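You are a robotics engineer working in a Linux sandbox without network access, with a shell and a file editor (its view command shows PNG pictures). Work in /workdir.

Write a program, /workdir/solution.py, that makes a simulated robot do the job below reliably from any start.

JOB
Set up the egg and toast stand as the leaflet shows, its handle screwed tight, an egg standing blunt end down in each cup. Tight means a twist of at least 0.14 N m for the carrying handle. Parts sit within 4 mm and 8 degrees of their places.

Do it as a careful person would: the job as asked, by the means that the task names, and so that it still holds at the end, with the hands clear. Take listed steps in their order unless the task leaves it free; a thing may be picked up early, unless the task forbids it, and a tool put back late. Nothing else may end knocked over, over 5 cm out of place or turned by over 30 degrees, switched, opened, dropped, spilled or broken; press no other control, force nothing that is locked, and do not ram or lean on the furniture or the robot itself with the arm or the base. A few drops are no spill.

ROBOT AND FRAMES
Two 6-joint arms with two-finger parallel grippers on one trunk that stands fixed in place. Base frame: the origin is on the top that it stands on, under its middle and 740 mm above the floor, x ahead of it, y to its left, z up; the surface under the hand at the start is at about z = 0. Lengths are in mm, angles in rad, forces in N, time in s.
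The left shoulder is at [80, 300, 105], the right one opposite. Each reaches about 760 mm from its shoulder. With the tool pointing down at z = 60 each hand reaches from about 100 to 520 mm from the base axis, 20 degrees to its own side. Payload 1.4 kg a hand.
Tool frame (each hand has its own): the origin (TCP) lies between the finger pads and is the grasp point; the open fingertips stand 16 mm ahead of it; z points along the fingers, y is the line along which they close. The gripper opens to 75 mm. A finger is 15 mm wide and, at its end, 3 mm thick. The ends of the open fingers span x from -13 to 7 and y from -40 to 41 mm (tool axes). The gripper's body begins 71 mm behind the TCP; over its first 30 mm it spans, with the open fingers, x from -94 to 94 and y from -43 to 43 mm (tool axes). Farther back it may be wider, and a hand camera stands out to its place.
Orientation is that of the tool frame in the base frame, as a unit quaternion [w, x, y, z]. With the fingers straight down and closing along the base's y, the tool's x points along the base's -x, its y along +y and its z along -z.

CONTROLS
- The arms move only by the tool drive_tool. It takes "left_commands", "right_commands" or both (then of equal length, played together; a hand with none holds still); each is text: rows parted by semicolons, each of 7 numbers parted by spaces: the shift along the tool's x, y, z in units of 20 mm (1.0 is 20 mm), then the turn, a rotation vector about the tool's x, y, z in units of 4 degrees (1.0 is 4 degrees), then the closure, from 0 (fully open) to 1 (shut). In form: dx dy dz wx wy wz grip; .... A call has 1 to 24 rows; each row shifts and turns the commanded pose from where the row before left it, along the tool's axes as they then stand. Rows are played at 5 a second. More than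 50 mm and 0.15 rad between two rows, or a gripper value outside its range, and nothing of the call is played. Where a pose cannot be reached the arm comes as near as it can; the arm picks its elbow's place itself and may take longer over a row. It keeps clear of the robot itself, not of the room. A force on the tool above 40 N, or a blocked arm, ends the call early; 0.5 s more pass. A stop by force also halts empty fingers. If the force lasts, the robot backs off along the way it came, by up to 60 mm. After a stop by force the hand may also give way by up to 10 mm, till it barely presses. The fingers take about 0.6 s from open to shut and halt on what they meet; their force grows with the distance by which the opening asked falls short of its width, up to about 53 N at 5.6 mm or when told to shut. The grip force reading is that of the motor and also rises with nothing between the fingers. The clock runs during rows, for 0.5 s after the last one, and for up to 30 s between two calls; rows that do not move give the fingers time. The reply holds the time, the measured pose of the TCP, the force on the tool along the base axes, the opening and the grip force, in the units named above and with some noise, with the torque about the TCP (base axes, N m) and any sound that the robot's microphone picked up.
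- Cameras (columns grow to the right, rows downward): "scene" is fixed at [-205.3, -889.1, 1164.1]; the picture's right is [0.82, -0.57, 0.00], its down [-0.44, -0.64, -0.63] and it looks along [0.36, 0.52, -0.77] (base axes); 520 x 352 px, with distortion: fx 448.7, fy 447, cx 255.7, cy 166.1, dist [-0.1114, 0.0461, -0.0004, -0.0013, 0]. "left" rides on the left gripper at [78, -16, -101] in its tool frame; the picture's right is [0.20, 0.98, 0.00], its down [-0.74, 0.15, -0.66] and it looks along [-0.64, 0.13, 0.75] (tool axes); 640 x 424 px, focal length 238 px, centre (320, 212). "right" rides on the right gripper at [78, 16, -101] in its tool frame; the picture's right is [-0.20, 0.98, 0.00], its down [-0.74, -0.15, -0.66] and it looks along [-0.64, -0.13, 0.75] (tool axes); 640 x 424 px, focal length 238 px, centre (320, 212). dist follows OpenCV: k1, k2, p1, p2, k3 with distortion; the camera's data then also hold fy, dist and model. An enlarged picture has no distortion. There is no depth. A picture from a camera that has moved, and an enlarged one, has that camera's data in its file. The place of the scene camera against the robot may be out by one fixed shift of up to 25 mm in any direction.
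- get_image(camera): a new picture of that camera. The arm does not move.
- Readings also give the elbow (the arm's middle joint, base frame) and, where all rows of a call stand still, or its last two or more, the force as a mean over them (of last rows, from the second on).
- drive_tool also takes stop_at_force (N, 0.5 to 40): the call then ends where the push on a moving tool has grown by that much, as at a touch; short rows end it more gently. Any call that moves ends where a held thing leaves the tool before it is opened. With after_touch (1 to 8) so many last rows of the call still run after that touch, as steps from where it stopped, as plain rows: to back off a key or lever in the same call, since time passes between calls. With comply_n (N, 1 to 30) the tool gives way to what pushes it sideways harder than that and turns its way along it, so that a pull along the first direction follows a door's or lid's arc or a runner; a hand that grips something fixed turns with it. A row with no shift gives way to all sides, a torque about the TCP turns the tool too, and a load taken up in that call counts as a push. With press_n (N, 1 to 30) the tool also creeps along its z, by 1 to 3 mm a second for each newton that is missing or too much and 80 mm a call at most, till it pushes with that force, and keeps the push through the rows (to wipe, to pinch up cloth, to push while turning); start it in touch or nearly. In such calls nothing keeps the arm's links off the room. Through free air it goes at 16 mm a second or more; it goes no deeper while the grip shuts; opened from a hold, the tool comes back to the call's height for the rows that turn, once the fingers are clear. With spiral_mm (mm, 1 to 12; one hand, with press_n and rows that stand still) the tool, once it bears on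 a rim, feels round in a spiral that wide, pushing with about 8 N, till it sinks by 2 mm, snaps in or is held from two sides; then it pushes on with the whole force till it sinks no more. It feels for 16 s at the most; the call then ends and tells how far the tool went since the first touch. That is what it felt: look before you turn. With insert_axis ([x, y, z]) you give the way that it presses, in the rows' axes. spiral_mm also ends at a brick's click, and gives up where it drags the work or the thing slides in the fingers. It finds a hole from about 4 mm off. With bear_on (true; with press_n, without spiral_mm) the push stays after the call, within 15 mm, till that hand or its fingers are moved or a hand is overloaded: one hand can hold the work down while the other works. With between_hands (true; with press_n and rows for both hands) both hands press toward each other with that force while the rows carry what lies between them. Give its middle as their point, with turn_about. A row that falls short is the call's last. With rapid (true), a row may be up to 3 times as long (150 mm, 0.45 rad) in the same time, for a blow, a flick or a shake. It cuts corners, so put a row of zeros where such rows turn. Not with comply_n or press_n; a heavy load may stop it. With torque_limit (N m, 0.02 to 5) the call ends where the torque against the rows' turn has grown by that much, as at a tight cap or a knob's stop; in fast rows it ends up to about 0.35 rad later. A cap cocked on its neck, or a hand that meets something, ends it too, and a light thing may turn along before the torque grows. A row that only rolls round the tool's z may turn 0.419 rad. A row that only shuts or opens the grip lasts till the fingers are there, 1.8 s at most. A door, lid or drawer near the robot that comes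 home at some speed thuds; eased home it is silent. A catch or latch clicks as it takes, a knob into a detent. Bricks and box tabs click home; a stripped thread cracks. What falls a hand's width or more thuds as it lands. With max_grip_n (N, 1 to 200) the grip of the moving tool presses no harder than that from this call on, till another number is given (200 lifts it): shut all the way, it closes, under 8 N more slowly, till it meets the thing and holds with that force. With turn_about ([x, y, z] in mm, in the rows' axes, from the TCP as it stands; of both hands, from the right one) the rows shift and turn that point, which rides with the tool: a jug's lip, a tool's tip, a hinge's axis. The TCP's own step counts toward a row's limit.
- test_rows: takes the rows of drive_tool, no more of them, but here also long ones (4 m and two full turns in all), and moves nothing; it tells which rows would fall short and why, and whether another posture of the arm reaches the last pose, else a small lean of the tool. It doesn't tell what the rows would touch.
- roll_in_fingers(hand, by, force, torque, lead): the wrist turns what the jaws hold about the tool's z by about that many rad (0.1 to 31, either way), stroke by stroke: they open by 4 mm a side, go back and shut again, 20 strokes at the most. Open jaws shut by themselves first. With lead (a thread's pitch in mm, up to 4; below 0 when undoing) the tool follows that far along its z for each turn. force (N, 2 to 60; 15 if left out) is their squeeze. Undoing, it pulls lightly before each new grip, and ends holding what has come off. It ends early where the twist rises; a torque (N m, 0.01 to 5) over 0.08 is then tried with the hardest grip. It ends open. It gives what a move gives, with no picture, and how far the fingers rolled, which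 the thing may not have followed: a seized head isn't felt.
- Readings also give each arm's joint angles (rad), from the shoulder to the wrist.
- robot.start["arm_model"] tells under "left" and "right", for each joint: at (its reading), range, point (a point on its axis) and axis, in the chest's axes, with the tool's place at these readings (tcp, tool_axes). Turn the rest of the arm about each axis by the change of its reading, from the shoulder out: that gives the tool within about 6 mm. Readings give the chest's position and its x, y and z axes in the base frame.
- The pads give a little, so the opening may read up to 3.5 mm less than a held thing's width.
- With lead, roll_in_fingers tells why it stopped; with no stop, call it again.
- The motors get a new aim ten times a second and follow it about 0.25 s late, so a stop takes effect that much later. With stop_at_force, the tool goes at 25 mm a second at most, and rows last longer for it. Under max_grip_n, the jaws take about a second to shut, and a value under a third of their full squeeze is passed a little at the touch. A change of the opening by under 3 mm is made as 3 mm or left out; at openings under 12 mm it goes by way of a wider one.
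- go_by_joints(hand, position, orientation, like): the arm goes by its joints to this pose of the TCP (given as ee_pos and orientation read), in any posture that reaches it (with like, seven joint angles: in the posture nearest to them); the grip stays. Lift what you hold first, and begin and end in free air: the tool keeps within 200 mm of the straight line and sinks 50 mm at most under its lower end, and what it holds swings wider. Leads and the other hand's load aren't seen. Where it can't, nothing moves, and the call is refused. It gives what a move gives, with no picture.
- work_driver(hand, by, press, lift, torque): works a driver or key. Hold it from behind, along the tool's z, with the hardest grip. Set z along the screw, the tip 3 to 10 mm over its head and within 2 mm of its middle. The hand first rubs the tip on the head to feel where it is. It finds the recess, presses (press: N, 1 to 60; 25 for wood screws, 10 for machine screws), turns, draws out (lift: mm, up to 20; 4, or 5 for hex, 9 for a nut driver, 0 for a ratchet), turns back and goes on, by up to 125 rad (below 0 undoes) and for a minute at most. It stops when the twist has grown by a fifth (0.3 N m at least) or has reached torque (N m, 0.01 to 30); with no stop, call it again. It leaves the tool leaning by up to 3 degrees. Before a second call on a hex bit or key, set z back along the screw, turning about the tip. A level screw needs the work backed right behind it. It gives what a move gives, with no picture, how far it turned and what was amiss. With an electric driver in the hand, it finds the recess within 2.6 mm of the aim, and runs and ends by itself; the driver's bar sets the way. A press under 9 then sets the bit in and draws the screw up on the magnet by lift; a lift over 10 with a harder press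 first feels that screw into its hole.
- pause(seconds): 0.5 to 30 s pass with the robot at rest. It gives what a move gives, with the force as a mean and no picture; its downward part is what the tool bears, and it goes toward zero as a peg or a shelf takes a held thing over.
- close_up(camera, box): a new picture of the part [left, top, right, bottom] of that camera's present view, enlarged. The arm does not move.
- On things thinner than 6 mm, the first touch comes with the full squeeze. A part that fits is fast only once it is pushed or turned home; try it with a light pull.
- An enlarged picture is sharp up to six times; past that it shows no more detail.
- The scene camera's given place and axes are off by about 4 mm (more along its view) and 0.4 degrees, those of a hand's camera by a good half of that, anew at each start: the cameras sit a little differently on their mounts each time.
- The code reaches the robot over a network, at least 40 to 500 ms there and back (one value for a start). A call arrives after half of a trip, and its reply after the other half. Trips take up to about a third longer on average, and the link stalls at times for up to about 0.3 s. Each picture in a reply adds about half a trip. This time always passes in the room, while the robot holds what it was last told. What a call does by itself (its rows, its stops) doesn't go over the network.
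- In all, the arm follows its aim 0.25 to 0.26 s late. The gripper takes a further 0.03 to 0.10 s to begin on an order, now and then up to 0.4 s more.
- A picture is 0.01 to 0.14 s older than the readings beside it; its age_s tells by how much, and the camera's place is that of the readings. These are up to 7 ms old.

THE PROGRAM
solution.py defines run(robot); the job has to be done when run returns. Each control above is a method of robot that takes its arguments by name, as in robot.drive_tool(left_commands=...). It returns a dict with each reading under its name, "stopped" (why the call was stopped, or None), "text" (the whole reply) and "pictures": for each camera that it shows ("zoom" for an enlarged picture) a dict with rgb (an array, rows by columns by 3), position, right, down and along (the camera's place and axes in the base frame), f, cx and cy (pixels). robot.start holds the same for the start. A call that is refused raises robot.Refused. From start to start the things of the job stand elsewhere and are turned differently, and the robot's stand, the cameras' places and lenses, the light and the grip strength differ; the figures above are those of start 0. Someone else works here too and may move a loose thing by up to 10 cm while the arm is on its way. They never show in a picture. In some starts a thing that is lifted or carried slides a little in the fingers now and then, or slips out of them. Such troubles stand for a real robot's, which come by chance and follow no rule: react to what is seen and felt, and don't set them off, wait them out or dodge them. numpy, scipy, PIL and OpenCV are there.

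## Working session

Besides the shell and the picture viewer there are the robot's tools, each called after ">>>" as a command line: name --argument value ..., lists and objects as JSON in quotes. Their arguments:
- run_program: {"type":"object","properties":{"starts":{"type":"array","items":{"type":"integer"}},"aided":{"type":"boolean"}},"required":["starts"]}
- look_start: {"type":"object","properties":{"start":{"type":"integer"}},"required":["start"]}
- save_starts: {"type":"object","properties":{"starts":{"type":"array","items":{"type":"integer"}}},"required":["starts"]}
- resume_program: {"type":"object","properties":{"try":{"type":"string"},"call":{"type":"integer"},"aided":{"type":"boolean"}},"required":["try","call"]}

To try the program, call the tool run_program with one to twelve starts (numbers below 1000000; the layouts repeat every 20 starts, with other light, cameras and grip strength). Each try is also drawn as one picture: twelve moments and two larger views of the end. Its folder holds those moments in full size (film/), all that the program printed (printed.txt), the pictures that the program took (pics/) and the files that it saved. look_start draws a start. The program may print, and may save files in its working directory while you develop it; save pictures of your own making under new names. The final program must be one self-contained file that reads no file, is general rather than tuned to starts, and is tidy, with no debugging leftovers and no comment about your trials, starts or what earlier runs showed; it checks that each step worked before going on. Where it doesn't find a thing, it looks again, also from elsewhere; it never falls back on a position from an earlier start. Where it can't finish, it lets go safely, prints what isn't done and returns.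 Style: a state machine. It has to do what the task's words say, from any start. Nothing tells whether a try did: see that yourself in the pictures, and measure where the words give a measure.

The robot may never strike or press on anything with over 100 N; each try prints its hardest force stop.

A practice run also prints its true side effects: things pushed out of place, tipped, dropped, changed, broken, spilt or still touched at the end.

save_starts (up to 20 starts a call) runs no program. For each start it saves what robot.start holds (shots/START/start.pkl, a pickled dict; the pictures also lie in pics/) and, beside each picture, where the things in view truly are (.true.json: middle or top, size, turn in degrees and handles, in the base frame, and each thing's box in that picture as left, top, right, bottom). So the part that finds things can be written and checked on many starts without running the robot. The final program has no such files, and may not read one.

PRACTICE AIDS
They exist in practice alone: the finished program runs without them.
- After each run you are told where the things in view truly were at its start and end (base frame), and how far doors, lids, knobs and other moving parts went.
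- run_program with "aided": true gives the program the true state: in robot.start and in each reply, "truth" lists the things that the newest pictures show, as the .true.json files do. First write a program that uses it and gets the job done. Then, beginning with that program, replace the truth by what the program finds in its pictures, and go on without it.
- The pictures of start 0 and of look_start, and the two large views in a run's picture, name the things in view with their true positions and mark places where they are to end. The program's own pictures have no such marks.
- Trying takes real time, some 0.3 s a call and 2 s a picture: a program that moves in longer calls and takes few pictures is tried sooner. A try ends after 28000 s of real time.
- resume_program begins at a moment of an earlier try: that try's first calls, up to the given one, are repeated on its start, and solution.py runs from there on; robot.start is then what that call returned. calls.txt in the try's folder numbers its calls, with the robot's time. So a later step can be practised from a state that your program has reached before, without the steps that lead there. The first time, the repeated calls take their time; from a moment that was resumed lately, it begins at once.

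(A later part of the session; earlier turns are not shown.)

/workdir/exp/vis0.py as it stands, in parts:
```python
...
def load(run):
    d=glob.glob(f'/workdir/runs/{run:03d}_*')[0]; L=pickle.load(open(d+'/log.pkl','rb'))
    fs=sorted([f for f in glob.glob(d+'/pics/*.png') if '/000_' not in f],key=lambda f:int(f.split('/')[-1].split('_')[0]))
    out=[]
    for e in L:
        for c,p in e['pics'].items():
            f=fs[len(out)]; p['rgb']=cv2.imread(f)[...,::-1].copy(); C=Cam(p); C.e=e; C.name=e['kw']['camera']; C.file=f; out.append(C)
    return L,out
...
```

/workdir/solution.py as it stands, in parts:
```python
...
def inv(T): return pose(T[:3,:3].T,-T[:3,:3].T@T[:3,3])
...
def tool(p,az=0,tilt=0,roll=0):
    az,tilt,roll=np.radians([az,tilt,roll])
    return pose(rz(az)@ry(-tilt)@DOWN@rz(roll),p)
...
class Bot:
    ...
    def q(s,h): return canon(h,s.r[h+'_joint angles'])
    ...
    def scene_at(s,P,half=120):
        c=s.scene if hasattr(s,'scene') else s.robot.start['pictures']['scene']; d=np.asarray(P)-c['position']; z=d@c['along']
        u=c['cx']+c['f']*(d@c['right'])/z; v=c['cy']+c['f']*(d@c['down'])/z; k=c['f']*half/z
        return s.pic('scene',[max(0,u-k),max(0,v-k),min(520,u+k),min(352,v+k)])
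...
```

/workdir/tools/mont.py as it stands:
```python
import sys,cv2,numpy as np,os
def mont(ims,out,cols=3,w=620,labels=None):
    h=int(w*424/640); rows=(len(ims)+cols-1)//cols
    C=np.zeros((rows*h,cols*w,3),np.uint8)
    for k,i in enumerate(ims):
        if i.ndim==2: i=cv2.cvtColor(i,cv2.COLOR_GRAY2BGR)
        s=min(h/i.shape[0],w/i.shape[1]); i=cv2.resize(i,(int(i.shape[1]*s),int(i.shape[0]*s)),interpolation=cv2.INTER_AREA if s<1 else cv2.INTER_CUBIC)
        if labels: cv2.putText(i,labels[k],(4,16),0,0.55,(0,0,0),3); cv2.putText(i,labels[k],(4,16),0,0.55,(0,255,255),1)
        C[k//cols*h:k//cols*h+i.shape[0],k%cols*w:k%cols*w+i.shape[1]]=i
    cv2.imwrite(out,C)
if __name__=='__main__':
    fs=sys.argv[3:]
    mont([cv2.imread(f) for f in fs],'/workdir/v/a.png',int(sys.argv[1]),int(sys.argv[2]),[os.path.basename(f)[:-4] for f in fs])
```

>>> run_program --starts '[4]' --aided true

```text
start 4: the program ran to its end; ended at 235 s after 139 calls; force stops 0; side effects: none; picture: runs/008_start4/film.png
truly, at the start (base frame, mm): cruet base middle [338.0, -147.0, 17.0], turned 5.0 degrees; toast hoop middle [440.0, 200.0, 47.0], turned -93.0 degrees; egg cup middle [273.0, -397.0, 25.0], turned -90.0 degrees; boiled egg middle [463.0, -400.0, 31.0], turned -90.0 degrees; egg spoon middle [267.0, 204.0, 57.0], turned -93.0 degrees; toast hoop middle [438.0, 155.0, 47.0], turned -93.0 degrees; egg cup middle [273.0, -480.0, 25.0], turned -90.0 degrees; boiled egg middle [385.0, -400.0, 31.0], turned -90.0 degrees; egg spoon middle [264.0, 144.0, 57.0], turned -93.0 degrees; toast hoop middle [436.0, 110.0, 47.0], turned -93.0 degrees; boiled egg middle [463.0, -480.0, 31.0], turned -90.0 degrees; egg spoon middle [261.0, 84.0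, 57.0], turned -93.0 degrees; toast hoop middle [433.0, 65.0, 47.0], turned -93.0 degrees; egg cup middle [357.0, -567.0, 25.0], turned -90.0 degrees; boiled egg middle [385.0, -480.0, 31.0], turned -90.0 degrees; egg spoon middle [258.0, 24.0, 57.0], turned -93.0 degrees
truly, at the end (base frame, mm): cruet base middle [338.0, -147.0, 17.0], turned 5.0 degrees; toast hoop middle [440.0, 200.0, 47.0], turned -93.0 degrees; egg cup middle [272.0, -396.0, 25.0], turned -90.0 degrees; boiled egg middle [463.0, -400.0, 31.0], turned -90.0 degrees; toast hoop middle [438.0, 155.0, 47.0], turned -93.0 degrees; egg cup middle [273.0, -480.0, 25.0], turned -90.0 degrees; boiled egg middle [385.0, -400.0, 31.0], turned -90.0 degrees; egg spoon middle [264.0, 144.0, 57.0], turned -93.0 degrees; toast hoop middle [436.0, 110.0, 47.0], turned -93.0 degrees; boiled egg middle [463.0, -480.0, 31.0], turned -90.0 degrees; egg spoon middle [261.0, 84.0, 57.0], turned -93.0 degrees; toast hoop middle [443.0, 49.0, 7.0], turned -96.0 degrees; egg cup middle [357.0, -567.0, 25.0], turned -90.0 degrees; boiled egg middle [385.0, -480.0, 31.0], turned -90.0 degrees; egg spoon middle [247.0, -22.0, 14.0], turned 8.0 degrees; salt pot middle [480.0, -553.0, 33.0], turned 34.0 degrees
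10 cup t17.4 p [ 273.6 -393.1   43.9] err [-0.49  0.49 -0.84] dq [-0. -1.  3. -2. -2. -1.] F [0.5, 0.0, 0.0] gap 44.5 16.0
13  t25.2 p [ 331.6 -156.   181.2] err [-0.02 -0.19  0.78] dq [-2. -0. -3.  3. -2.  5.] F [-2.8, -1.6, -2.9] gap 44.5 16.1
22  t39.9 p [ 272.7 -392.4   44. ] err [-1.38  1.18  3.26] dq [  2. -16.   1.   9.  -0.   1.] F [0.8, -0.2, 2.0] gap 44.5 15.8
32 egg t56.2 p [ 385.  -397.2   34.3] err [-0.64  0.37 -1.97] dq [ 0.  1.  7. -6. -1. -3.] F [0.0, -0.1, -0.2] gap 39.7 11.9
35  t62.4 p [ 332.  -155.3  171.5] err [ 0.38  0.51 -8.92] dq [ -2.   8.  27. -22.  -4.   3.] F [2.8, 1.4, 0.6] gap 39.7 11.6
44  t76.8 p [ 383.9 -396.9   35.3] err [-1.72  0.66  3.03] dq [  0. -16.   9.   2.  -1.  -3.] F [-0.1, -1.2, 0.8] gap 39.7 11.8
54 salt t94.0 p [ 480.7 -545.4   48.9] err [-2.38  1.54 -0.84] dq [ -1. -14.  28. -12.  -3.  -1.] F [-4.7, 2.5, -0.2] gap 27.2 16.2
57  t101.6 p [ 330.  -157.4  174.6] err [-1.7  -1.67 -3.94] dq [-5.  4. 12.  1. -6. -4.] F [-0.4, -1.5, -1.1] gap 27.2 16.1
66  t119.0 p [ 480.2 -545.9   49. ] err [-2.86  1.03  3.26] dq [ -1. -11.   5.   9.   1.  -4.] F [1.5, -0.9, 0.0] gap 27.2 16.6
76 handle t135.2 p [392.3   7.6 105.1] err [-3.05  0.1  -2.23] dq [ 4. -3. 13. -3.  1.  2.] F [0.1, -0.1, 0.9] gap 27.0 54.0
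79  t140.7 p [ 328.  -153.8  173.7] err [-3.78  1.87 -4.28] dq [13. 10.  4.  9.  3. 10.] F [3.1, 2.3, 1.8] gap 27.0 54.0
89  t154.7 p [391.6   6.9 105.1] err [-3.74 -0.59  1.77] dq [ 4. -1. -8. 19. -1.  0.] F [3.5, 1.4, 3.6] gap 27.0 54.6
99 spoon t170.9 p [261.7  15.4  93. ] err [-1.03  1.16 -1.52] dq [ 8.  1.  7. -9. 10.  5.] F [0.3, -0.2, -0.3] gap 4.0 54.1
102  t177.2 p [ 328.6 -152.6  177.2] err [-3.1   3.13 -1.34] dq [10.  6. -2.  8. -8.  1.] F [1.7, 2.0, 1.3] gap 4.0 54.0
112  t191.9 p [262.2  16.5 107.4] err [-0.52  2.27 16.88] dq [  5. -25. -31.  28.   5.   7.] F [1.4, 2.0, 10.1] gap 4.0 53.8
122 hoop t207.9 p [433.4  58.2  85.4] err [-1.47  1.33  1.16] dq [ 5. -4.  3. -2.  3.  7.] F [-0.7, -0.2, 2.3] gap 4.6 54.5
125  t214.1 p [ 335.2 -151.8  176.3] err [2.84 2.14 0.76] dq [  7.  10. -11.  -4.   6.   2.] F [3.2, 0.1, 1.9] gap 4.0 53.5
135  t228.6 p [431.9  56.3  84.9] err [-2.96 -0.56  4.66] dq [  3. -13.   2.  10.   3.   0.] F [0.0, 1.2, 1.3] gap 4.0 53.7
```

```bash
cd /workdir; rm -f v/a.png; python3 tools/mont.py 4 470 $(ls runs/008*/pics/*zoom.png)
```

```text
(no output)
```

View /workdir/v/a.png

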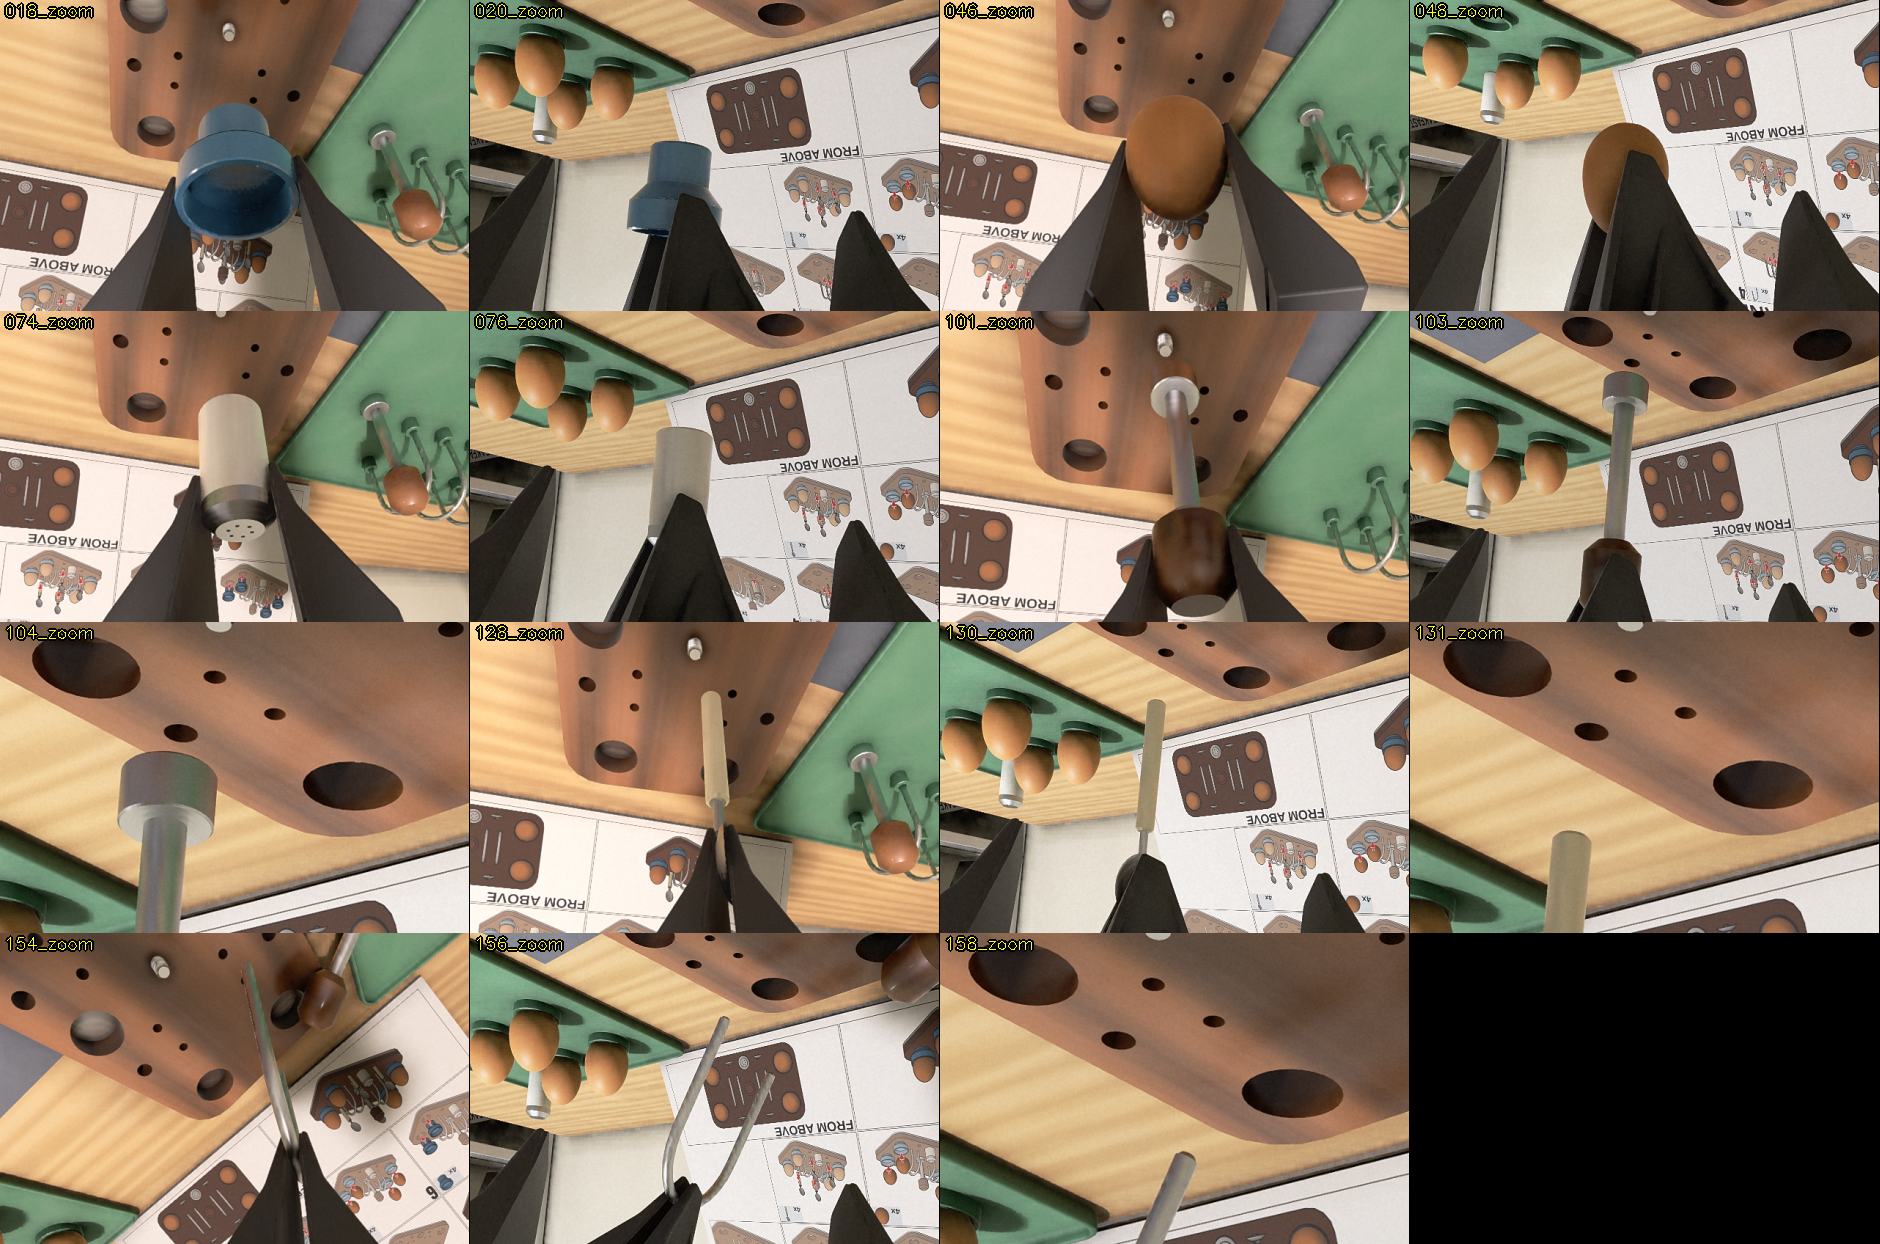

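```bash
cd /workdir
cat > src/1_geometry.py <<'EOF'
"""Sets up the egg and toast stand in the leaflet's order: handle, hoops, salt pot, cups, eggs, spoons.

Lengths are in mm and angles in rad. Poses are 4x4 matrices in the robot's base frame.
"""
import math

import cv2
import numpy as np
from scipy import ndimage
from scipy.spatial import ConvexHull
from scipy.spatial.transform import Rotation

# ---------------------------------------------------------------- poses

DEG = math.pi / 180
X, Y, Z = np.eye(3)


def unit(v):
    return v / np.maximum(np.linalg.norm(v, axis=-1, keepdims=True), 1e-9)


def length(v):
    return np.linalg.norm(v, axis=-1)


def wrap(angle, period=2 * math.pi):
    return (angle + period / 2) % period - period / 2


def shift(p):
    p = np.asarray(p, float)
    T = np.tile(np.eye(4), p.shape[:-1] + (1, 1))
    T[..., :3, 3] = p
    return T


def turn(axis, angle=1.0):
    w = np.asarray(angle, float)[..., None] * axis
    T = np.tile(np.eye(4), w.shape[:-1] + (1, 1))
    T[..., :3, :3] = Rotation.from_rotvec(w.reshape(-1, 3)).as_matrix().reshape(w.shape[:-1] + (3, 3))
    return T


def inverse(T):
    return np.linalg.inv(T)


def apply(T, points):
    """Moves one point or rows of points by one pose or by a stack of poses."""
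    points = np.asarray(points, float)
    if points.ndim == 1:
        return T[..., :3, :3] @ points + T[..., :3, 3]
    return points @ np.swapaxes(T[..., :3, :3], -1, -2) + T[..., None, :3, 3]


def twist(x):
    """The pose of a shift x[:3] and a rotation vector x[3:]."""
    T = turn(x[..., 3:])
    T[..., :3, 3] = x[..., :3]
    return T


def untwist(T):
    return np.concatenate([T[..., :3, 3], Rotation.from_matrix(T[..., :3, :3]).as_rotvec()], -1)


def raised(T, height):
    return shift(np.asarray(height, float)[..., None] * Z) @ T


def turned_about(T, point, axis, angle=1.0):
    return shift(point) @ turn(axis, angle) @ shift(-np.asarray(point, float)) @ T


def standing(x, y, z, yaw=0.0):
    return shift([x, y, z]) @ turn(Z, yaw)


def yaw_of(T):
    return math.atan2(T[1, 0] - T[0, 1], T[0, 0] + T[1, 1])


def tilt_of(T):
    return math.acos(min(1.0, max(-1.0, T[2, 2])))


def bearing(v):
    return math.atan2(v[1], v[0])


def spread(shifts, turns, frame=None):
    """The covariance of a twist, from standard deviations along and about the axes of a frame."""
    cov = np.diag(np.r_[np.broadcast_to(shifts, 3), np.broadcast_to(turns, 3)] ** 2.0)
    if frame is None:
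        return cov
    R, p = frame[:3, :3], frame[:3, 3]
    A = np.block([[R, np.cross(p, R.T).T], [np.zeros((3, 3)), R]])
    return A @ cov @ A.T


# ---------------------------------------------------------------- arm kinematics
# Joints: yaw, shoulder, elbow, wrist pitch, wrist side swing, roll.

SIDE = {"left": 1.0, "right": -1.0}
OTHER = {"left": "right", "right": "left"}
ARM_FOOT = {hand: np.array([60.0, 300 * side, 105.0]) for hand, side in SIDE.items()}
JOINT_MIN = np.array([-2.58, -1.535, 0.42, -1.535, -1.535, -2.059])
JOINT_MAX = np.array([2.58, 2.059, 3.054, 1.535, 1.535, 2.059])
SHOULDER, UPPER_ARM, WRIST = 20.0, 264.0, 74.0
FOREARM = np.array([-60.0, 0, 245.0])
HAND = np.array([44.0, 0, 166.3])
POINT_DOWN = np.diag([-1.0, 1, -1, 1])


def arm_frames(hand, q):
    """The frames of shoulder, elbow, wrist pitch, wrist swing and tool."""
    shoulder = shift(ARM_FOOT[hand]) @ turn(Z, q[..., 0]) @ shift(SHOULDER * X) @ turn(Y, q[..., 1])
    elbow = shoulder @ shift(UPPER_ARM * Z) @ turn(Y, q[..., 2])
    pitch = elbow @ shift(FOREARM) @ turn(Y, q[..., 3])
    swing = pitch @ shift(WRIST * Z) @ turn(X, q[..., 4])
    return shoulder, elbow, pitch, swing, swing @ turn(Z, q[..., 5]) @ shift(HAND)


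def forward(hand, q):
    return arm_frames(hand, q)[-1]


def backward(hand, T):
    """The joint angles of one tool pose or many; NaN where the arm is too short."""
    w = apply(T, -HAND) - ARM_FOOT[hand]
    yaw = np.arctan2(w[..., 1], w[..., 0])
    R = turn(Z, -yaw) @ T
    swing = -np.arcsin(np.clip(R[..., 1, 2], -1, 1))
    slope = np.arctan2(R[..., 0, 2], R[..., 2, 2]) % (2 * math.pi)
    roll = np.arctan2(R[..., 1, 0], R[..., 1, 1])
    r = np.hypot(w[..., 0], w[..., 1]) - SHOULDER - WRIST * np.sin(slope)
    z = w[..., 2] - WRIST * np.cos(slope)
    fore = length(FOREARM)
    c = (r * r + z * z - UPPER_ARM ** 2 - fore ** 2) / (2 * UPPER_ARM * fore)
    bend = np.arccos(np.where(abs(c) <= 1, c, np.nan))
    shoulder = np.arctan2(r, z) - np.arctan2(fore * np.sin(bend), UPPER_ARM + fore * c)
    elbow = bend - math.atan2(FOREARM[0], FOREARM[2])
    return np.stack([yaw, shoulder, elbow, slope - shoulder - elbow, swing, roll], -1)


def joint_room(q):
    """How far the nearest joint is from its end; negative where the pose is out of reach."""
    return np.nan_to_num(np.minimum(q - JOINT_MIN, JOINT_MAX - q).min(-1), nan=-1.0)


def pointing(azimuth, tilt, roll=0.0):
    """The tool pointing down, tilted toward an azimuth; without roll its camera is on the low side."""
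    return turn(Z, azimuth) @ turn(Y, -np.asarray(tilt, float)) @ POINT_DOWN @ turn(Z, roll)


def grid(*axes):
    return [a.ravel() for a in np.meshgrid(*axes, indexing="ij")]


EOF
cat > src/2_shapes.py <<'EOF'
# ---------------------------------------------------------------- shapes
# A part's frame has its origin under its middle and z along its axis; hoops and spoon bowls lie in x-z.


def ring(radius, z, count=48, centre=(0, 0)):
    a = np.arange(count) * 2 * math.pi / count
    return np.stack([centre[0] + radius * np.cos(a), centre[1] + radius * np.sin(a), np.full(count, float(z))], 1)


def lathe(*profile, count=48):
    return np.vstack([ring(radius, z, count) for z, radius in profile])


def balls(points, radius):
    points = np.asarray(points, float).reshape(-1, 3)
    return np.column_stack([points, np.broadcast_to(radius, len(points))])


def box(xs, ys, zs):
    return np.stack(grid(xs, ys, zs), 1).astype(float)


def polygon(points):
    """The indices of the convex outline of flat points, counterclockwise."""
    return cv2.convexHull(points.astype(np.float32), returnPoints=False)[:, 0]


class Shape:
    """Something to look for: convex pieces and sharp lines, with balls that stand for it in collision tests."""

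    def __init__(self, pieces=(), lines=None, bulk=None, contrast=None, spacing=2.5):
        self.pieces, self.bulk, self.contrast, self.spacing = list(pieces), bulk, contrast, spacing
        self.lines = lines if lines is not None else (np.zeros((0, 3)), np.zeros((0, 3)))
        points = np.vstack(self.pieces + [self.lines[0]])
        self.corners = box(*np.stack([points.min(0), points.max(0)], 1))
        self.middle = self.corners.mean(0)

    def edges(self, eye):
        """Points on the edges that an eye in the shape's frame sees, and the edges' directions there."""
        along = unit(self.middle - eye)
        across = unit(np.cross(along, X if abs(along[0]) < 0.8 else Y))
        axes = np.stack([across, np.cross(along, across), along], 1)

        def flat(points):
            seen = (points - eye) @ axes
            return 1000 * seen[:, :2] / seen[:, 2:]

        outlines = [piece[polygon(flat(piece))] for piece in self.pieces]
        outlines.sort(key=lambda outline: length(outline.mean(0) - eye))
        points, directions = [self.lines[0]], [self.lines[1]]
        for i, outline in enumerate(outlines):
            loop = np.vstack([outline, outline[:1]])
            run = np.r_[0, np.cumsum(length(np.diff(flat(loop), axis=0)))] * length(self.middle - eye) / 1000
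            at = np.arange(0.5, run[-1] - 0.5, self.spacing)
            before, here, after = (np.stack([np.interp(at + d, run, c) for c in loop.T], 1) for d in (-0.5, 0, 0.5))
            seen = np.ones(len(at), bool)
            for nearer in outlines[:i]:
                corners = flat(nearer)
                sides, to = np.roll(corners, -1, 0) - corners, flat(here)[:, None] - corners
                seen &= (sides[:, 0] * to[..., 1] - sides[:, 1] * to[..., 0] < -length(sides)).any(1)
            points.append(here[seen])
            directions.append(unit(after - before)[seen])
        return np.vstack(points), np.vstack(directions)


class Wire(Shape):
    """A round wire along a path, with flat ends."""

    def __init__(self, path, radius):
        self.path, self.radius = path, radius
        self.run = unit(np.gradient(path, axis=0))
        puff = radius * np.vstack([np.eye(3), -np.eye(3)])
        pieces = [(path[i:i + 7, None] + puff).reshape(-1, 3) for i in range(0, len(path) - 1, 6)]
        super().__init__(pieces, bulk=balls(path[1:-1], radius))

    def edges(self, eye):
        path, run = self.path[1:-1], self.run[1:-1]
        side = self.radius * unit(np.cross(run, path - eye))
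        points, directions = [path + side, path - side], [run, run]
        for end in self.path[[0, -1]]:
            facing = unit((eye - end) * [1, 1, 0]) * np.sign(eye[2] - end[2])
            outward = apply(turn(Z, np.linspace(-0.7, 0.7, 7)), facing)
            points.append(end + 0.72 * self.radius * outward)
            directions.append(np.cross(Z, outward))
        return np.vstack(points), np.vstack(directions)


def circles(*specs):
    """Lines along level circles, each given as x, y, z, radius."""
    counts = [int(12 + 1.3 * spec[3]) for spec in specs]
    points = [ring(radius, z, n, (x, y)) for (x, y, z, radius), n in zip(specs, counts)]
    return np.vstack(points), np.vstack([np.cross(Z, ring(1, 0, n)) for n in counts])


def rectangle(x0, x1, y0, y1, z, corner, spacing):
    """Lines along the straight parts of a level rectangle with round corners, counterclockwise."""
    corners = np.array([[x0, y0, z], [x1, y0, z], [x1, y1, z], [x0, y1, z]], float)
    points, directions = [], []
    for a, b in zip(corners, np.roll(corners, -1, 0)):
        at = np.arange(corner, length(b - a) - corner, spacing)
        points.append(a + at[:, None] * unit(b - a))
        directions.append(np.tile(unit(b - a), (len(at), 1)))
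    return np.vstack(points), np.vstack(directions)


def hoop_path():
    leg = np.array([[30.0, 0, z] for z in np.linspace(0, 52.5, 19)[:-1]])
    a = np.linspace(0, math.pi, 33)
    arch = np.stack([30 * np.cos(a), 0 * a, 52.5 + 30 * np.sin(a)], 1)
    return np.vstack([leg, arch, leg[::-1] * [-1, 1, 1]])


def egg_profile():
    a = np.linspace(0, math.pi / 2, 12)
    return [*zip(23 - 23.5 * np.cos(a[2:]), 21 * np.sin(a[2:])), *zip(23 + 31.5 * np.sin(a), 21 * np.cos(a))]


def spoon_bowl():
    a = np.linspace(0, math.pi, 21)
    return lathe(*zip(87 - 18 * np.cos(a), 12 * np.sin(a)), count=32) * [1, 0.2, 1]


# The base's frame lies in the middle of its top, the rack's under the middle of its row of hoops.
BASE_TOP, TRAY_FLOOR, STUD_HEIGHT = 24.0, 4.0, 10.0
BASE_HALF = np.array([123.0, 76.0])
QUARTERS = [(1, 1), (1, -1), (-1, 1), (-1, -1)]
CUP_HOLES = [(93 * a, 40 * b) for a, b in QUARTERS]
SPOON_HOLES = [(38 * a, 59 * b) for a, b in QUARTERS]
HOOP_PLACES = [(25, 0), (-25, 0), (48, 0), (-48, 0)]
SALT_HOLE = (0, -54)
RACK_HOOPS = [(0, y) for y in (-67.5, -22.5, 22.5, 67.5)]
RACK_SPOONS = [(-173, y) for y in (-117.5, -57.5, 2.5, 62.5)]
RACK_SIDES = (-235.0, 70.0, -164.0, 118.0)

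BASE = Shape(lines=circles(*[(x, y, 0, 15.5) for x, y in CUP_HOLES], *[(x, y, 0, 5) for x, y in SPOON_HOLES],
                           *[(x, y, 0, 3) for x, _ in HOOP_PLACES for y in (30, -30)], (*SALT_HOLE, 0, 14.5)),
             contrast=(0.9, 0.4, 0.0))
RACK = Shape(lines=rectangle(*RACK_SIDES, 11, 20, 5), contrast=(0.4, 0.9, 0.0))
HOOP = Wire(hoop_path(), 2.5)
HANDLE = Shape([lathe((0, 11), (12, 11)), lathe((12, 5), (80, 5)), lathe((80, 9), (85, 14), (107, 14), (115, 8.5))],
               bulk=np.vstack([balls(lathe((2, 9), (10, 9), (87, 12), (96, 12), (106, 12), (113, 7), count=14), 2),
                               balls(lathe(*[(z, 0) for z in range(16, 84, 6)], count=1), 5.5)]))
SALT = Shape([lathe((0, 13.5), (0.5, 14), (52, 14), (58, 7.5))],
             bulk=balls(lathe((2, 12), (18, 12), (34, 12), (50, 12), (56, 6), count=12), 2))
CUP = Shape([lathe((0, 14.5), (0.5, 15), (19, 15)), lathe((19, 15), (28, 22.5), (42, 22.5))],
            bulk=np.vstack([balls(lathe((2, 13), count=12), 2), balls(lathe((30, 20.5), (40, 20.5), count=20), 2)]))
EGG = Shape([lathe(*egg_profile())], bulk=balls([[0, 0, 21.5], [0, 0, 29], [0, 0, 38]], [21.3, 20.5, 16.7]))
SPOON = Shape([lathe((0, 4), (0.5, 4.5), (60, 4.5), count=24), spoon_bowl()], spacing=1.8,
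              bulk=np.vstack([balls(lathe(*[(z, 0) for z in range(4, 70, 6)], count=1), 4.5),
                              balls(ring(1, 0, 16)[:, [0, 2, 1]] * [10, 0, 16] + 87 * Z, 2.2)]))

# The gripper in the tool's frame; a finger's y counts outward from its pad.
FINGER = [np.array([[x, y, z] for z, back, thick in part for x in (8, back) for y in (0, thick)], float)
          for part in ([(16, -4, 3.5), (0, -18, 7), (-20, -37, 11.5)],
                       [(-20, -37, 11.5), (-40, -63, 18)],
                       [(-40, -63, 18), (-54, -96, 24), (-80, -96, 24)])]
PALM = [box((-96, 8), (-44, 44), (-64, -112)), lathe((-90, 31), (-200, 31), count=8) - 44 * X]
CAMERA_BODY = [apply(shift([87, 0, -113]) @ turn(Y, -0.7), box((-13, 13), (-14, 14), (-13, 13))),
               box((-15, 80), (-18, 18), (-112, -131))]
FULL_GAP = 75.0


def gripper_pieces(gap):
    return [(piece + Y * gap / 2) * [1, side, 1] for piece in FINGER for side in (1, -1)] + PALM[:1]


EOF
cat > src/3_vision.py <<'EOF'
# ---------------------------------------------------------------- vision

SLANTS = 12
RANDOM = np.random.default_rng(0)


def tones(rgb):
    """Brightness, red against green and green against blue, on a scale that changes little with the light."""
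    r, g, b = np.moveaxis(np.log(rgb.astype(np.float32) + 40), -1, 0)
    return np.stack([(r + g + b) / 3, 1.5 * (r - g), 1.2 * (g - b)], -1)


def edge_maps(image):
    """For each slant of an edge, how clearly (0 to 1) each pixel of a picture in tones shows one."""
    smooth = cv2.GaussianBlur(image, (0, 0), 1.0)
    gx, gy = cv2.Sobel(smooth, -1, 1, 0, scale=0.125), cv2.Sobel(smooth, -1, 0, 1, scale=0.125)
    xx, xy, yy = ((a * b).sum(-1) for a, b in ((gx, gx), (gx, gy), (gy, gy)))
    power = xx + yy + 1e-9
    clear = power / (power + 0.018 ** 2)
    cos, sin = (xx - yy) / power, 2 * xy / power
    slants = np.arange(SLANTS) * 2 * math.pi / SLANTS
    return np.stack([clear * np.maximum(cos * math.cos(a) + sin * math.sin(a), 0) ** 3 for a in slants])


def slant_of(normals):
    return np.round(np.arctan2(normals[:, 1], normals[:, 0]) * SLANTS / math.pi).astype(int) % SLANTS


def widened(maps, radius):
    kernel = np.ones((2 * radius + 1,) * 2, np.uint8)
    return np.stack([cv2.blur(cv2.dilate(m, kernel), (radius | 1,) * 2) for m in maps])


def sample(image, uv):
    return cv2.remap(image, uv[..., 0].astype(np.float32), uv[..., 1].astype(np.float32), cv2.INTER_LINEAR,
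                     borderMode=cv2.BORDER_REPLICATE)


def camera_pose(picture):
    T = shift(picture["position"])
    u, _, v = np.linalg.svd(np.array([picture["right"], picture["down"], picture["along"]], float).T)
    T[:3, :3] = u @ v
    return T


class View:
    """A picture with its lens, the pose of its camera and a record of what hides what in it."""

    def __init__(self, camera, picture):
        self.camera, self.rgb = camera, np.asarray(picture["rgb"])
        self.tones = tones(self.rgb)
        self.size = np.array(self.rgb.shape[1::-1])
        self.focal = np.array([picture["f"], picture.get("fy", picture["f"])], float)
        self.centre = np.array([picture["cx"], picture["cy"]]) - 0.5
        self.distortion = picture.get("dist")
        self.reported = self.pose = camera_pose(picture)
        self.screen = np.full(self.rgb.shape[:2], np.inf, np.float32)
        self.maps = {}

    def pixels(self, seen):
        """The pixels of points in the camera's own frame."""
        xy = np.clip(seen[..., :2] / np.maximum(seen[..., 2:], 1.0), -8, 8)
        if self.distortion is not None:
            k1, k2, p1, p2, k3 = self.distortion
            x, y = xy[..., 0], xy[..., 1]
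            r = np.minimum(x * x + y * y, 1.2)
            gain = 1 + r * (k1 + r * (k2 + r * k3))
            xy = np.stack([x * gain + 2 * p1 * x * y + p2 * (r + 2 * x * x),
                           y * gain + 2 * p2 * x * y + p1 * (r + 2 * y * y)], -1)
        return xy * self.focal + self.centre

    def project(self, points):
        return self.pixels(apply(inverse(self.pose), points))

    def hide(self, pieces, gripper=()):
        """Notes the convex pieces that hide what lies behind them; those of the gripper hide all they cover."""
        self.screen[:] = np.inf
        to_camera = inverse(self.pose)
        layers = [(length(p.mean(0) - self.pose[:3, 3]), p) for p in pieces] + [(0.0, p) for p in gripper]
        for depth, piece in sorted(layers, key=lambda layer: -layer[0]):
            seen = apply(to_camera, piece)
            seen = seen[seen[:, 2] > 8]
            if len(seen) > 2:
                outline = cv2.convexHull(np.round(self.pixels(seen)).astype(np.int32))
                fringe = 3 + int(self.focal[0] * (1.5 / depth if depth else 0.025))
                cv2.fillConvexPoly(self.screen, outline, depth)
                cv2.polylines(self.screen, [outline], True, depth, min(fringe, 60))

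    def shows(self, points):
        seen = apply(inverse(self.pose), points)
        uv = np.round(self.pixels(seen)).astype(int)
        inside = (uv >= 4).all(-1) & (uv < self.size - 4).all(-1) & (seen[..., 2] > 20)
        uv = np.clip(uv, 0, self.size - 1)
        return inside & (length(seen) < self.screen[uv[..., 1], uv[..., 0]])

    def edge_maps(self, radius):
        if radius not in self.maps:
            self.maps[radius] = widened(self.edge_maps(0), radius) if radius else edge_maps(self.tones)
        return self.maps[radius]

    def colour(self, points):
        """The median tones at those of the points that the picture shows, or None."""
        points = points[self.shows(points)]
        return np.median(sample(self.tones, self.project(points)[None])[0], 0) if len(points) else None


class Outline:
    """The visible edges of a shape at a pose in a view, and how they move with a twist of that pose."""

    def __init__(self, shape, pose, view):
        M = inverse(view.pose) @ pose
        points, directions = shape.edges(inverse(M)[:3, 3])
        shown = view.shows(apply(pose, points))
        self.shape, self.view, self.share = shape, view, shown.mean()
        self.points = points = points[shown]
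        self.uv = view.pixels(apply(M, points))
        run = unit(view.pixels(apply(M, points + 0.05 * directions[shown])) - self.uv)
        self.normals = np.stack([-run[:, 1], run[:, 0]], 1)
        steps = np.repeat([0.01, 1e-4], 3)
        moved = view.pixels(apply(M @ twist(np.diag(steps)), points))
        self.flow = np.moveaxis((moved - self.uv) / steps[:, None, None], 0, -1)
        self.slope = np.einsum("nij,ni->nj", self.flow, self.normals)

    def scores(self, twists, radius):
        """How well the picture's edges, widened by a radius, agree with the outline after each twist."""
        every = slice(None, None, 1 + len(self.uv) // 120)
        flow, slants = self.flow[every].astype(np.float32), slant_of(self.normals[every])
        u, v = (np.clip(twists.astype(np.float32) @ flow[:, k].T + (self.uv[every, k] + 0.5).astype(np.float32),
                        0, self.view.size[k] - 1).astype(np.int32) for k in (0, 1))
        return self.view.edge_maps(radius)[slants, v, u].mean(1)

    def crossings(self, reach):
        """For each point the offsets along its normal at which the picture has edges, and how clear these are."""
        steps = np.arange(-reach - 2, reach + 2.1, 0.5)
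        line = self.uv[:, None] + steps[:, None] * self.normals[:, None]
        side = (self.normals[:, ::-1] * [1, -1])[:, None]
        left, middle, right = (sample(self.view.tones, line + k * side) for k in (-1, 0, 1))
        change = 2 * ndimage.gaussian_filter1d((left + middle + right) / 3, 1.4, axis=1, order=1, mode="nearest")
        aslant = length(ndimage.gaussian_filter1d(right - left, 2.0, axis=1, mode="nearest")) / 2
        strength = length(change) if self.shape.contrast is None else np.maximum(change @ self.shape.contrast, 0)
        a, b, c = strength[:, 2:-4], strength[:, 3:-3], strength[:, 4:-2]
        peak = (b > a) & (b >= c) & (b > 1.5 * aslant[:, 3:-3])
        offsets = steps[3:-3] + 0.25 * np.clip((a - c) / np.minimum(a - 2 * b + c, -1e-9), -1, 1)
        relative = b / np.maximum(b.max(1, keepdims=True), 1e-6)
        return offsets, peak * relative * b * b / (b * b + 0.015 ** 2)


class Fit:
    """A pose found in pictures: its twist from the guess, its covariance, and the share of edges that bear it out."""

    def __init__(self, guess, x, cov, supports, counts):
        self.pose, self.x, self.cov = guess @ twist(x), x, cov
        self.supports, self.counts = np.array(supports), np.array(counts)
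        self.count = int(self.counts.sum())
        self.support = float(self.supports @ self.counts / max(self.count, 1))


def search(shape, views, guess, cov, tries=6000):
    """The twist of a guess, within its covariance, at which the shape's outline roughly meets the pictures' edges."""
    outlines = [o for o in (Outline(shape, guess, view) for view in views) if len(o.uv) >= 12]
    if not outlines:
        return np.zeros(6)
    root = np.linalg.cholesky(cov)
    blurs = [math.sqrt(((o.slope @ root) ** 2).sum(1).mean()) for o in outlines]
    stiffness = sum((o.slope @ root).T @ (o.slope @ root) / len(o.uv) for o in outlines) / len(outlines)
    weights = np.array([o.share for o in outlines]) / sum(o.share for o in outlines)
    draws = RANDOM.normal(size=(tries, 6)) * RANDOM.uniform(0.3, 1.5, (tries, 1))
    draws[0] = 0
    for level in (1.0, 0.6, 0.35, 0.2, 0.1):
        radii = [int(np.clip(round(level * min(blur / 3, 8)), 1, 8)) for blur in blurs]
        score = sum(w * o.scores(draws @ root.T, r) for w, o, r in zip(weights, outlines, radii))
        best = draws[np.argsort(0.004 * (draws ** 2).sum(1) - score)[:60]]
        step = np.linalg.cholesky(np.linalg.inv(4 * np.eye(6) + stiffness / (0.5 * max(radii)) ** 2))
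        draws = np.vstack([best, np.repeat(best, 30, 0) + RANDOM.normal(size=(1800, 6)) @ step.T])
    return root @ best[0]


def refine(shape, views, guess, cov, x=None):
    """Fits a shape to the edges in the views, starting from a twist x of a guess with the given covariance."""
    x = search(shape, views, guess, cov) if x is None else x
    prior = information = np.linalg.inv(cov)
    supports, counts = [0.0] * len(views), [0] * len(views)
    for slack in (3.0, 1.8, 1.1, 0.7):
        outlines = [Outline(shape, guess @ twist(x), view) for view in views]
        found = [(i, o, *o.crossings(math.ceil(2 * slack))) for i, o in enumerate(outlines) if len(o.uv) >= 8]
        step = np.zeros(6)
        for _ in range(4):
            information, pull = prior.copy(), -prior @ x
            for i, outline, offsets, clarity in found:
                misses = offsets - (outline.slope @ step)[:, None]
                weights = clarity / (1 + (misses / slack) ** 2) ** 2
                pick = np.arange(len(misses)), weights.argmax(1)
                weight = weights[pick] * min(1.0, 80 / len(misses)) / (0.8 * slack) ** 2
                information += outline.slope.T @ (weight[:, None] * outline.slope)
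                pull += outline.slope.T @ (weight * offsets[pick])
                supports[i] = ((abs(misses[pick]) < 1.2) & (clarity[pick] > 0.25)).mean()
                counts[i] = len(misses)
            step = np.linalg.solve(information, pull)
        x = x + step
    return Fit(guess, x, np.linalg.inv(information), supports, counts)


def scan(shape, view, attitudes, area, cell=1.5, tile=150.0, keep=6):
    """Slides a shape, in each of the attitudes, over an area (x0, x1, y0, y1) and gives the likeliest poses."""
    eye = view.pose[:3, 3]
    level = float(np.mean([apply(T, shape.middle)[2] for T in attitudes]))
    rim = int((length(shape.corners - shape.middle).max() + 60) / cell)
    xs, ys = (np.arange(low - rim * cell, high + rim * cell, cell) for low, high in (area[:2], area[2:]))
    ground = np.stack([*np.meshgrid(xs, ys), np.full((len(ys), len(xs)), level)], -1)
    shown = view.shows(ground)
    shrink = view.focal[0] * cell / length(ground[len(ys) // 2, len(xs) // 2] - eye)
    image = cv2.GaussianBlur(view.tones, (0, 0), max(0.3, 0.4 * shrink))
    maps = np.where(shown, widened(edge_maps(sample(image, view.project(ground))), 1), np.float32(0.25))
    span, found = int(tile / cell), []
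    for j, i in zip(*grid(np.arange(rim, len(ys) - rim, span), np.arange(rim, len(xs) - rim, span))):
        rows, columns = min(span, len(ys) - rim - j), min(span, len(xs) - rim - i)
        if not shown[j:j + rows, i:i + columns].any():
            continue
        middle = ground[j + rows // 2, i + columns // 2]
        for attitude in attitudes:
            pose = shift((middle - apply(attitude, shape.middle)) * [1, 1, 0]) @ attitude
            points, directions = shape.edges(apply(inverse(pose), eye))
            every = slice(None, None, 1 + len(points) // 150)
            rays = [apply(pose, p[every]) - eye for p in (points, points + 0.1 * directions)]
            here, ahead = ((eye + r * (level - eye[2]) / np.minimum(r[:, 2:], -1) - middle)[:, :2] for r in rays)
            cells = np.clip(np.round(here / cell).astype(int), -rim, rim)
            score = np.zeros((rows, columns), np.float32)
            for (u, v), slant in zip(cells + [i, j], slant_of((ahead - here)[:, ::-1] * [-1, 1])):
                score += maps[slant, v:v + rows, u:u + columns]
            for _ in range(3):
                v, u = np.unravel_index(score.argmax(), score.shape)
                found.append((score[v, u] / len(cells), shift(ground[j + v, i + u] - middle) @ pose))
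                cv2.circle(score, (int(u), int(v)), int(20 / cell), 0, -1)
    chosen = []
    for score, pose in sorted(found, key=lambda item: -item[0]):
        if all(length(apply(pose, shape.middle) - apply(T, shape.middle)) > 15
               or np.trace(T[:3, :3].T @ pose[:3, :3]) < 2 for _, T in chosen):
            chosen.append((score, pose))
            if len(chosen) == keep:
                break
    return chosen


EOF
cat > tools/build.sh <<'EOF'
#!/bin/bash
cd /workdir; cat src/[0-9]*.py > exp/sol.py; cat exp/sol.py "$@" > solution.py; python3 -m py_compile solution.py
EOF
chmod +x tools/build.sh; tools/build.sh
cat > exp/dv.py <<'EOF'
import sys,glob,json,pickle,time
sys.path[:0]=['/workdir/exp','/workdir/tools']
from sol import *
from mont import mont
np.set_printoptions(precision=2,suppress=True,linewidth=170)
def rundir(run): return glob.glob(f'/workdir/runs/{run:03d}_*')[0]
def picfiles(run): return sorted([f for f in glob.glob(rundir(run)+'/pics/*.png') if '/000_' not in f],key=lambda f:int(f.split('/')[-1].split('_')[0]))
def vfile(f,cam='x'):
    p=json.load(open(f[:-4]+'.json')); p['rgb']=cv2.imread(f)[...,::-1].copy(); v=View(cam,p); v.file=f; return v
def draw(view,items,scale=2,crop=True,pad=25):
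    im=cv2.resize(view.rgb[...,::-1],None,fx=scale,fy=scale,interpolation=cv2.INTER_CUBIC); U=[]
    for (shape,T),col in zip(items,[(0,255,0),(0,0,255),(255,0,255),(255,255,0)]+[(0,255,255)]*99):
        o=Outline(shape,T,view); U.append(o.uv)
        for u in o.uv: cv2.circle(im,tuple(np.round(((u+0.5)*scale-0.5)*16).astype(int)),20,col,-1,cv2.LINE_AA,4)
    U=np.vstack(U) if U else []
    if crop and len(U):
        a=np.maximum((U.min(0)-pad)*scale,0).astype(int); b=((U.max(0)+pad)*scale).astype(int); im=im[a[1]:b[1],a[0]:b[0]]
    return im
EOF
python3 - <<'EOF'
import sys; sys.path.insert(0,'exp')
from dv import *
for i in range(0,20):
    d=pickle.load(open(f'shots/{i}/start.pkl','rb')); tr=json.load(open(f'shots/{i}/pics/000_scene.true.json'))['things'][0]
    o=[]
    for h in SIDE:
        m=d['arm_model'][h]; T=shift(np.array(m['tcp'])+105*Z); T[:3,:3]=np.array(m['tool_axes']).T; M=inverse(T)@camera_pose(d['pictures'][h]); o+=[M[:3,3].round(1),M[:3,2]]
    v=View('scene',d['pictures']['scene']); t=time.time()
    c=scan(BASE,v,[standing(0,0,24,a) for a in np.arange(0,360,3)*DEG],(150,480,-400,0),cell=2,tile=500,keep=3)
    print(i,*(o if i<5 else []),[round(float(s),2) for s,_ in c],c[0][1][:2,3]-tr['centre'][:2],round(wrap(yaw_of(c[0][1])/DEG-tr['yaw'],360)),'%.1fs'%(time.time()-t))
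EOF
```

```text
0 [ 77.5 -15.2 -99.5] [-0.64  0.13  0.75] [  78.8   14.6 -101.5] [-0.64 -0.13  0.75] [0.42, 0.4, 0.38] [-4.76  9.24] 179 0.4s
1 [ 77.5 -15.3 -99.5] [-0.64  0.14  0.75] [  78.9   14.8 -101.4] [-0.64 -0.13  0.76] [0.85, 0.79, 0.41] [  7.88 -11.25] 1 0.4s
2 [ 77.6 -15.3 -99.4] [-0.64  0.13  0.75] [  78.6   14.9 -101.3] [-0.64 -0.13  0.75] [0.63, 0.57, 0.36] [20.58 14.83] -1 0.4s
3 [ 77.8 -15.3 -99.4] [-0.64  0.13  0.75] [  79.    14.9 -101.2] [-0.64 -0.13  0.75] [0.84, 0.77, 0.42] [ -1.58 -17.83] -1 0.4s
4 [ 77.7 -15.3 -99.5] [-0.64  0.13  0.75] [  78.9   14.9 -101.5] [-0.64 -0.13  0.75] [0.9, 0.83, 0.4] [-0.24  9.24] 1 0.4s
5 [0.91, 0.85, 0.43] [ 7.05 13.91] 0 0.4s
6 [0.36, 0.36, 0.36] [  29.12 -241.75] 125 0.3s
7 [0.56, 0.53, 0.35] [16.24 16.24] 0 0.4s
8 [0.47, 0.4, 0.37] [0.35 8.22] 0 0.3s
9 [0.72, 0.65, 0.38] [ 9.25 32.88] -1 0.4s
10 [0.46, 0.46, 0.37] [-1.69  8.14] -179 0.4s
11 [0.91, 0.84, 0.4] [ 9.12 -0.75] 0 0.3s
12 [0.92, 0.84, 0.43] [2.88 7.75] 0 0.4s
13 [0.88, 0.81, 0.41] [-7.53  9.2 ] 2 0.3s
14 [0.79, 0.74, 0.35] [-4.83  4.42] 0 0.3s
15 [0.55, 0.54, 0.36] [20.91  3.95] -1 0.3s
16 [0.47, 0.42, 0.39] [13.   13.25] 0 0.3s
17 [0.91, 0.82, 0.45] [ -2.76 -17.76] 1 0.3s
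18 [0.63, 0.56, 0.41] [-12.53  20.2 ] 0 0.4s
19 [0.47, 0.4, 0.37] [18.86 30.31] -1 0.4s
```

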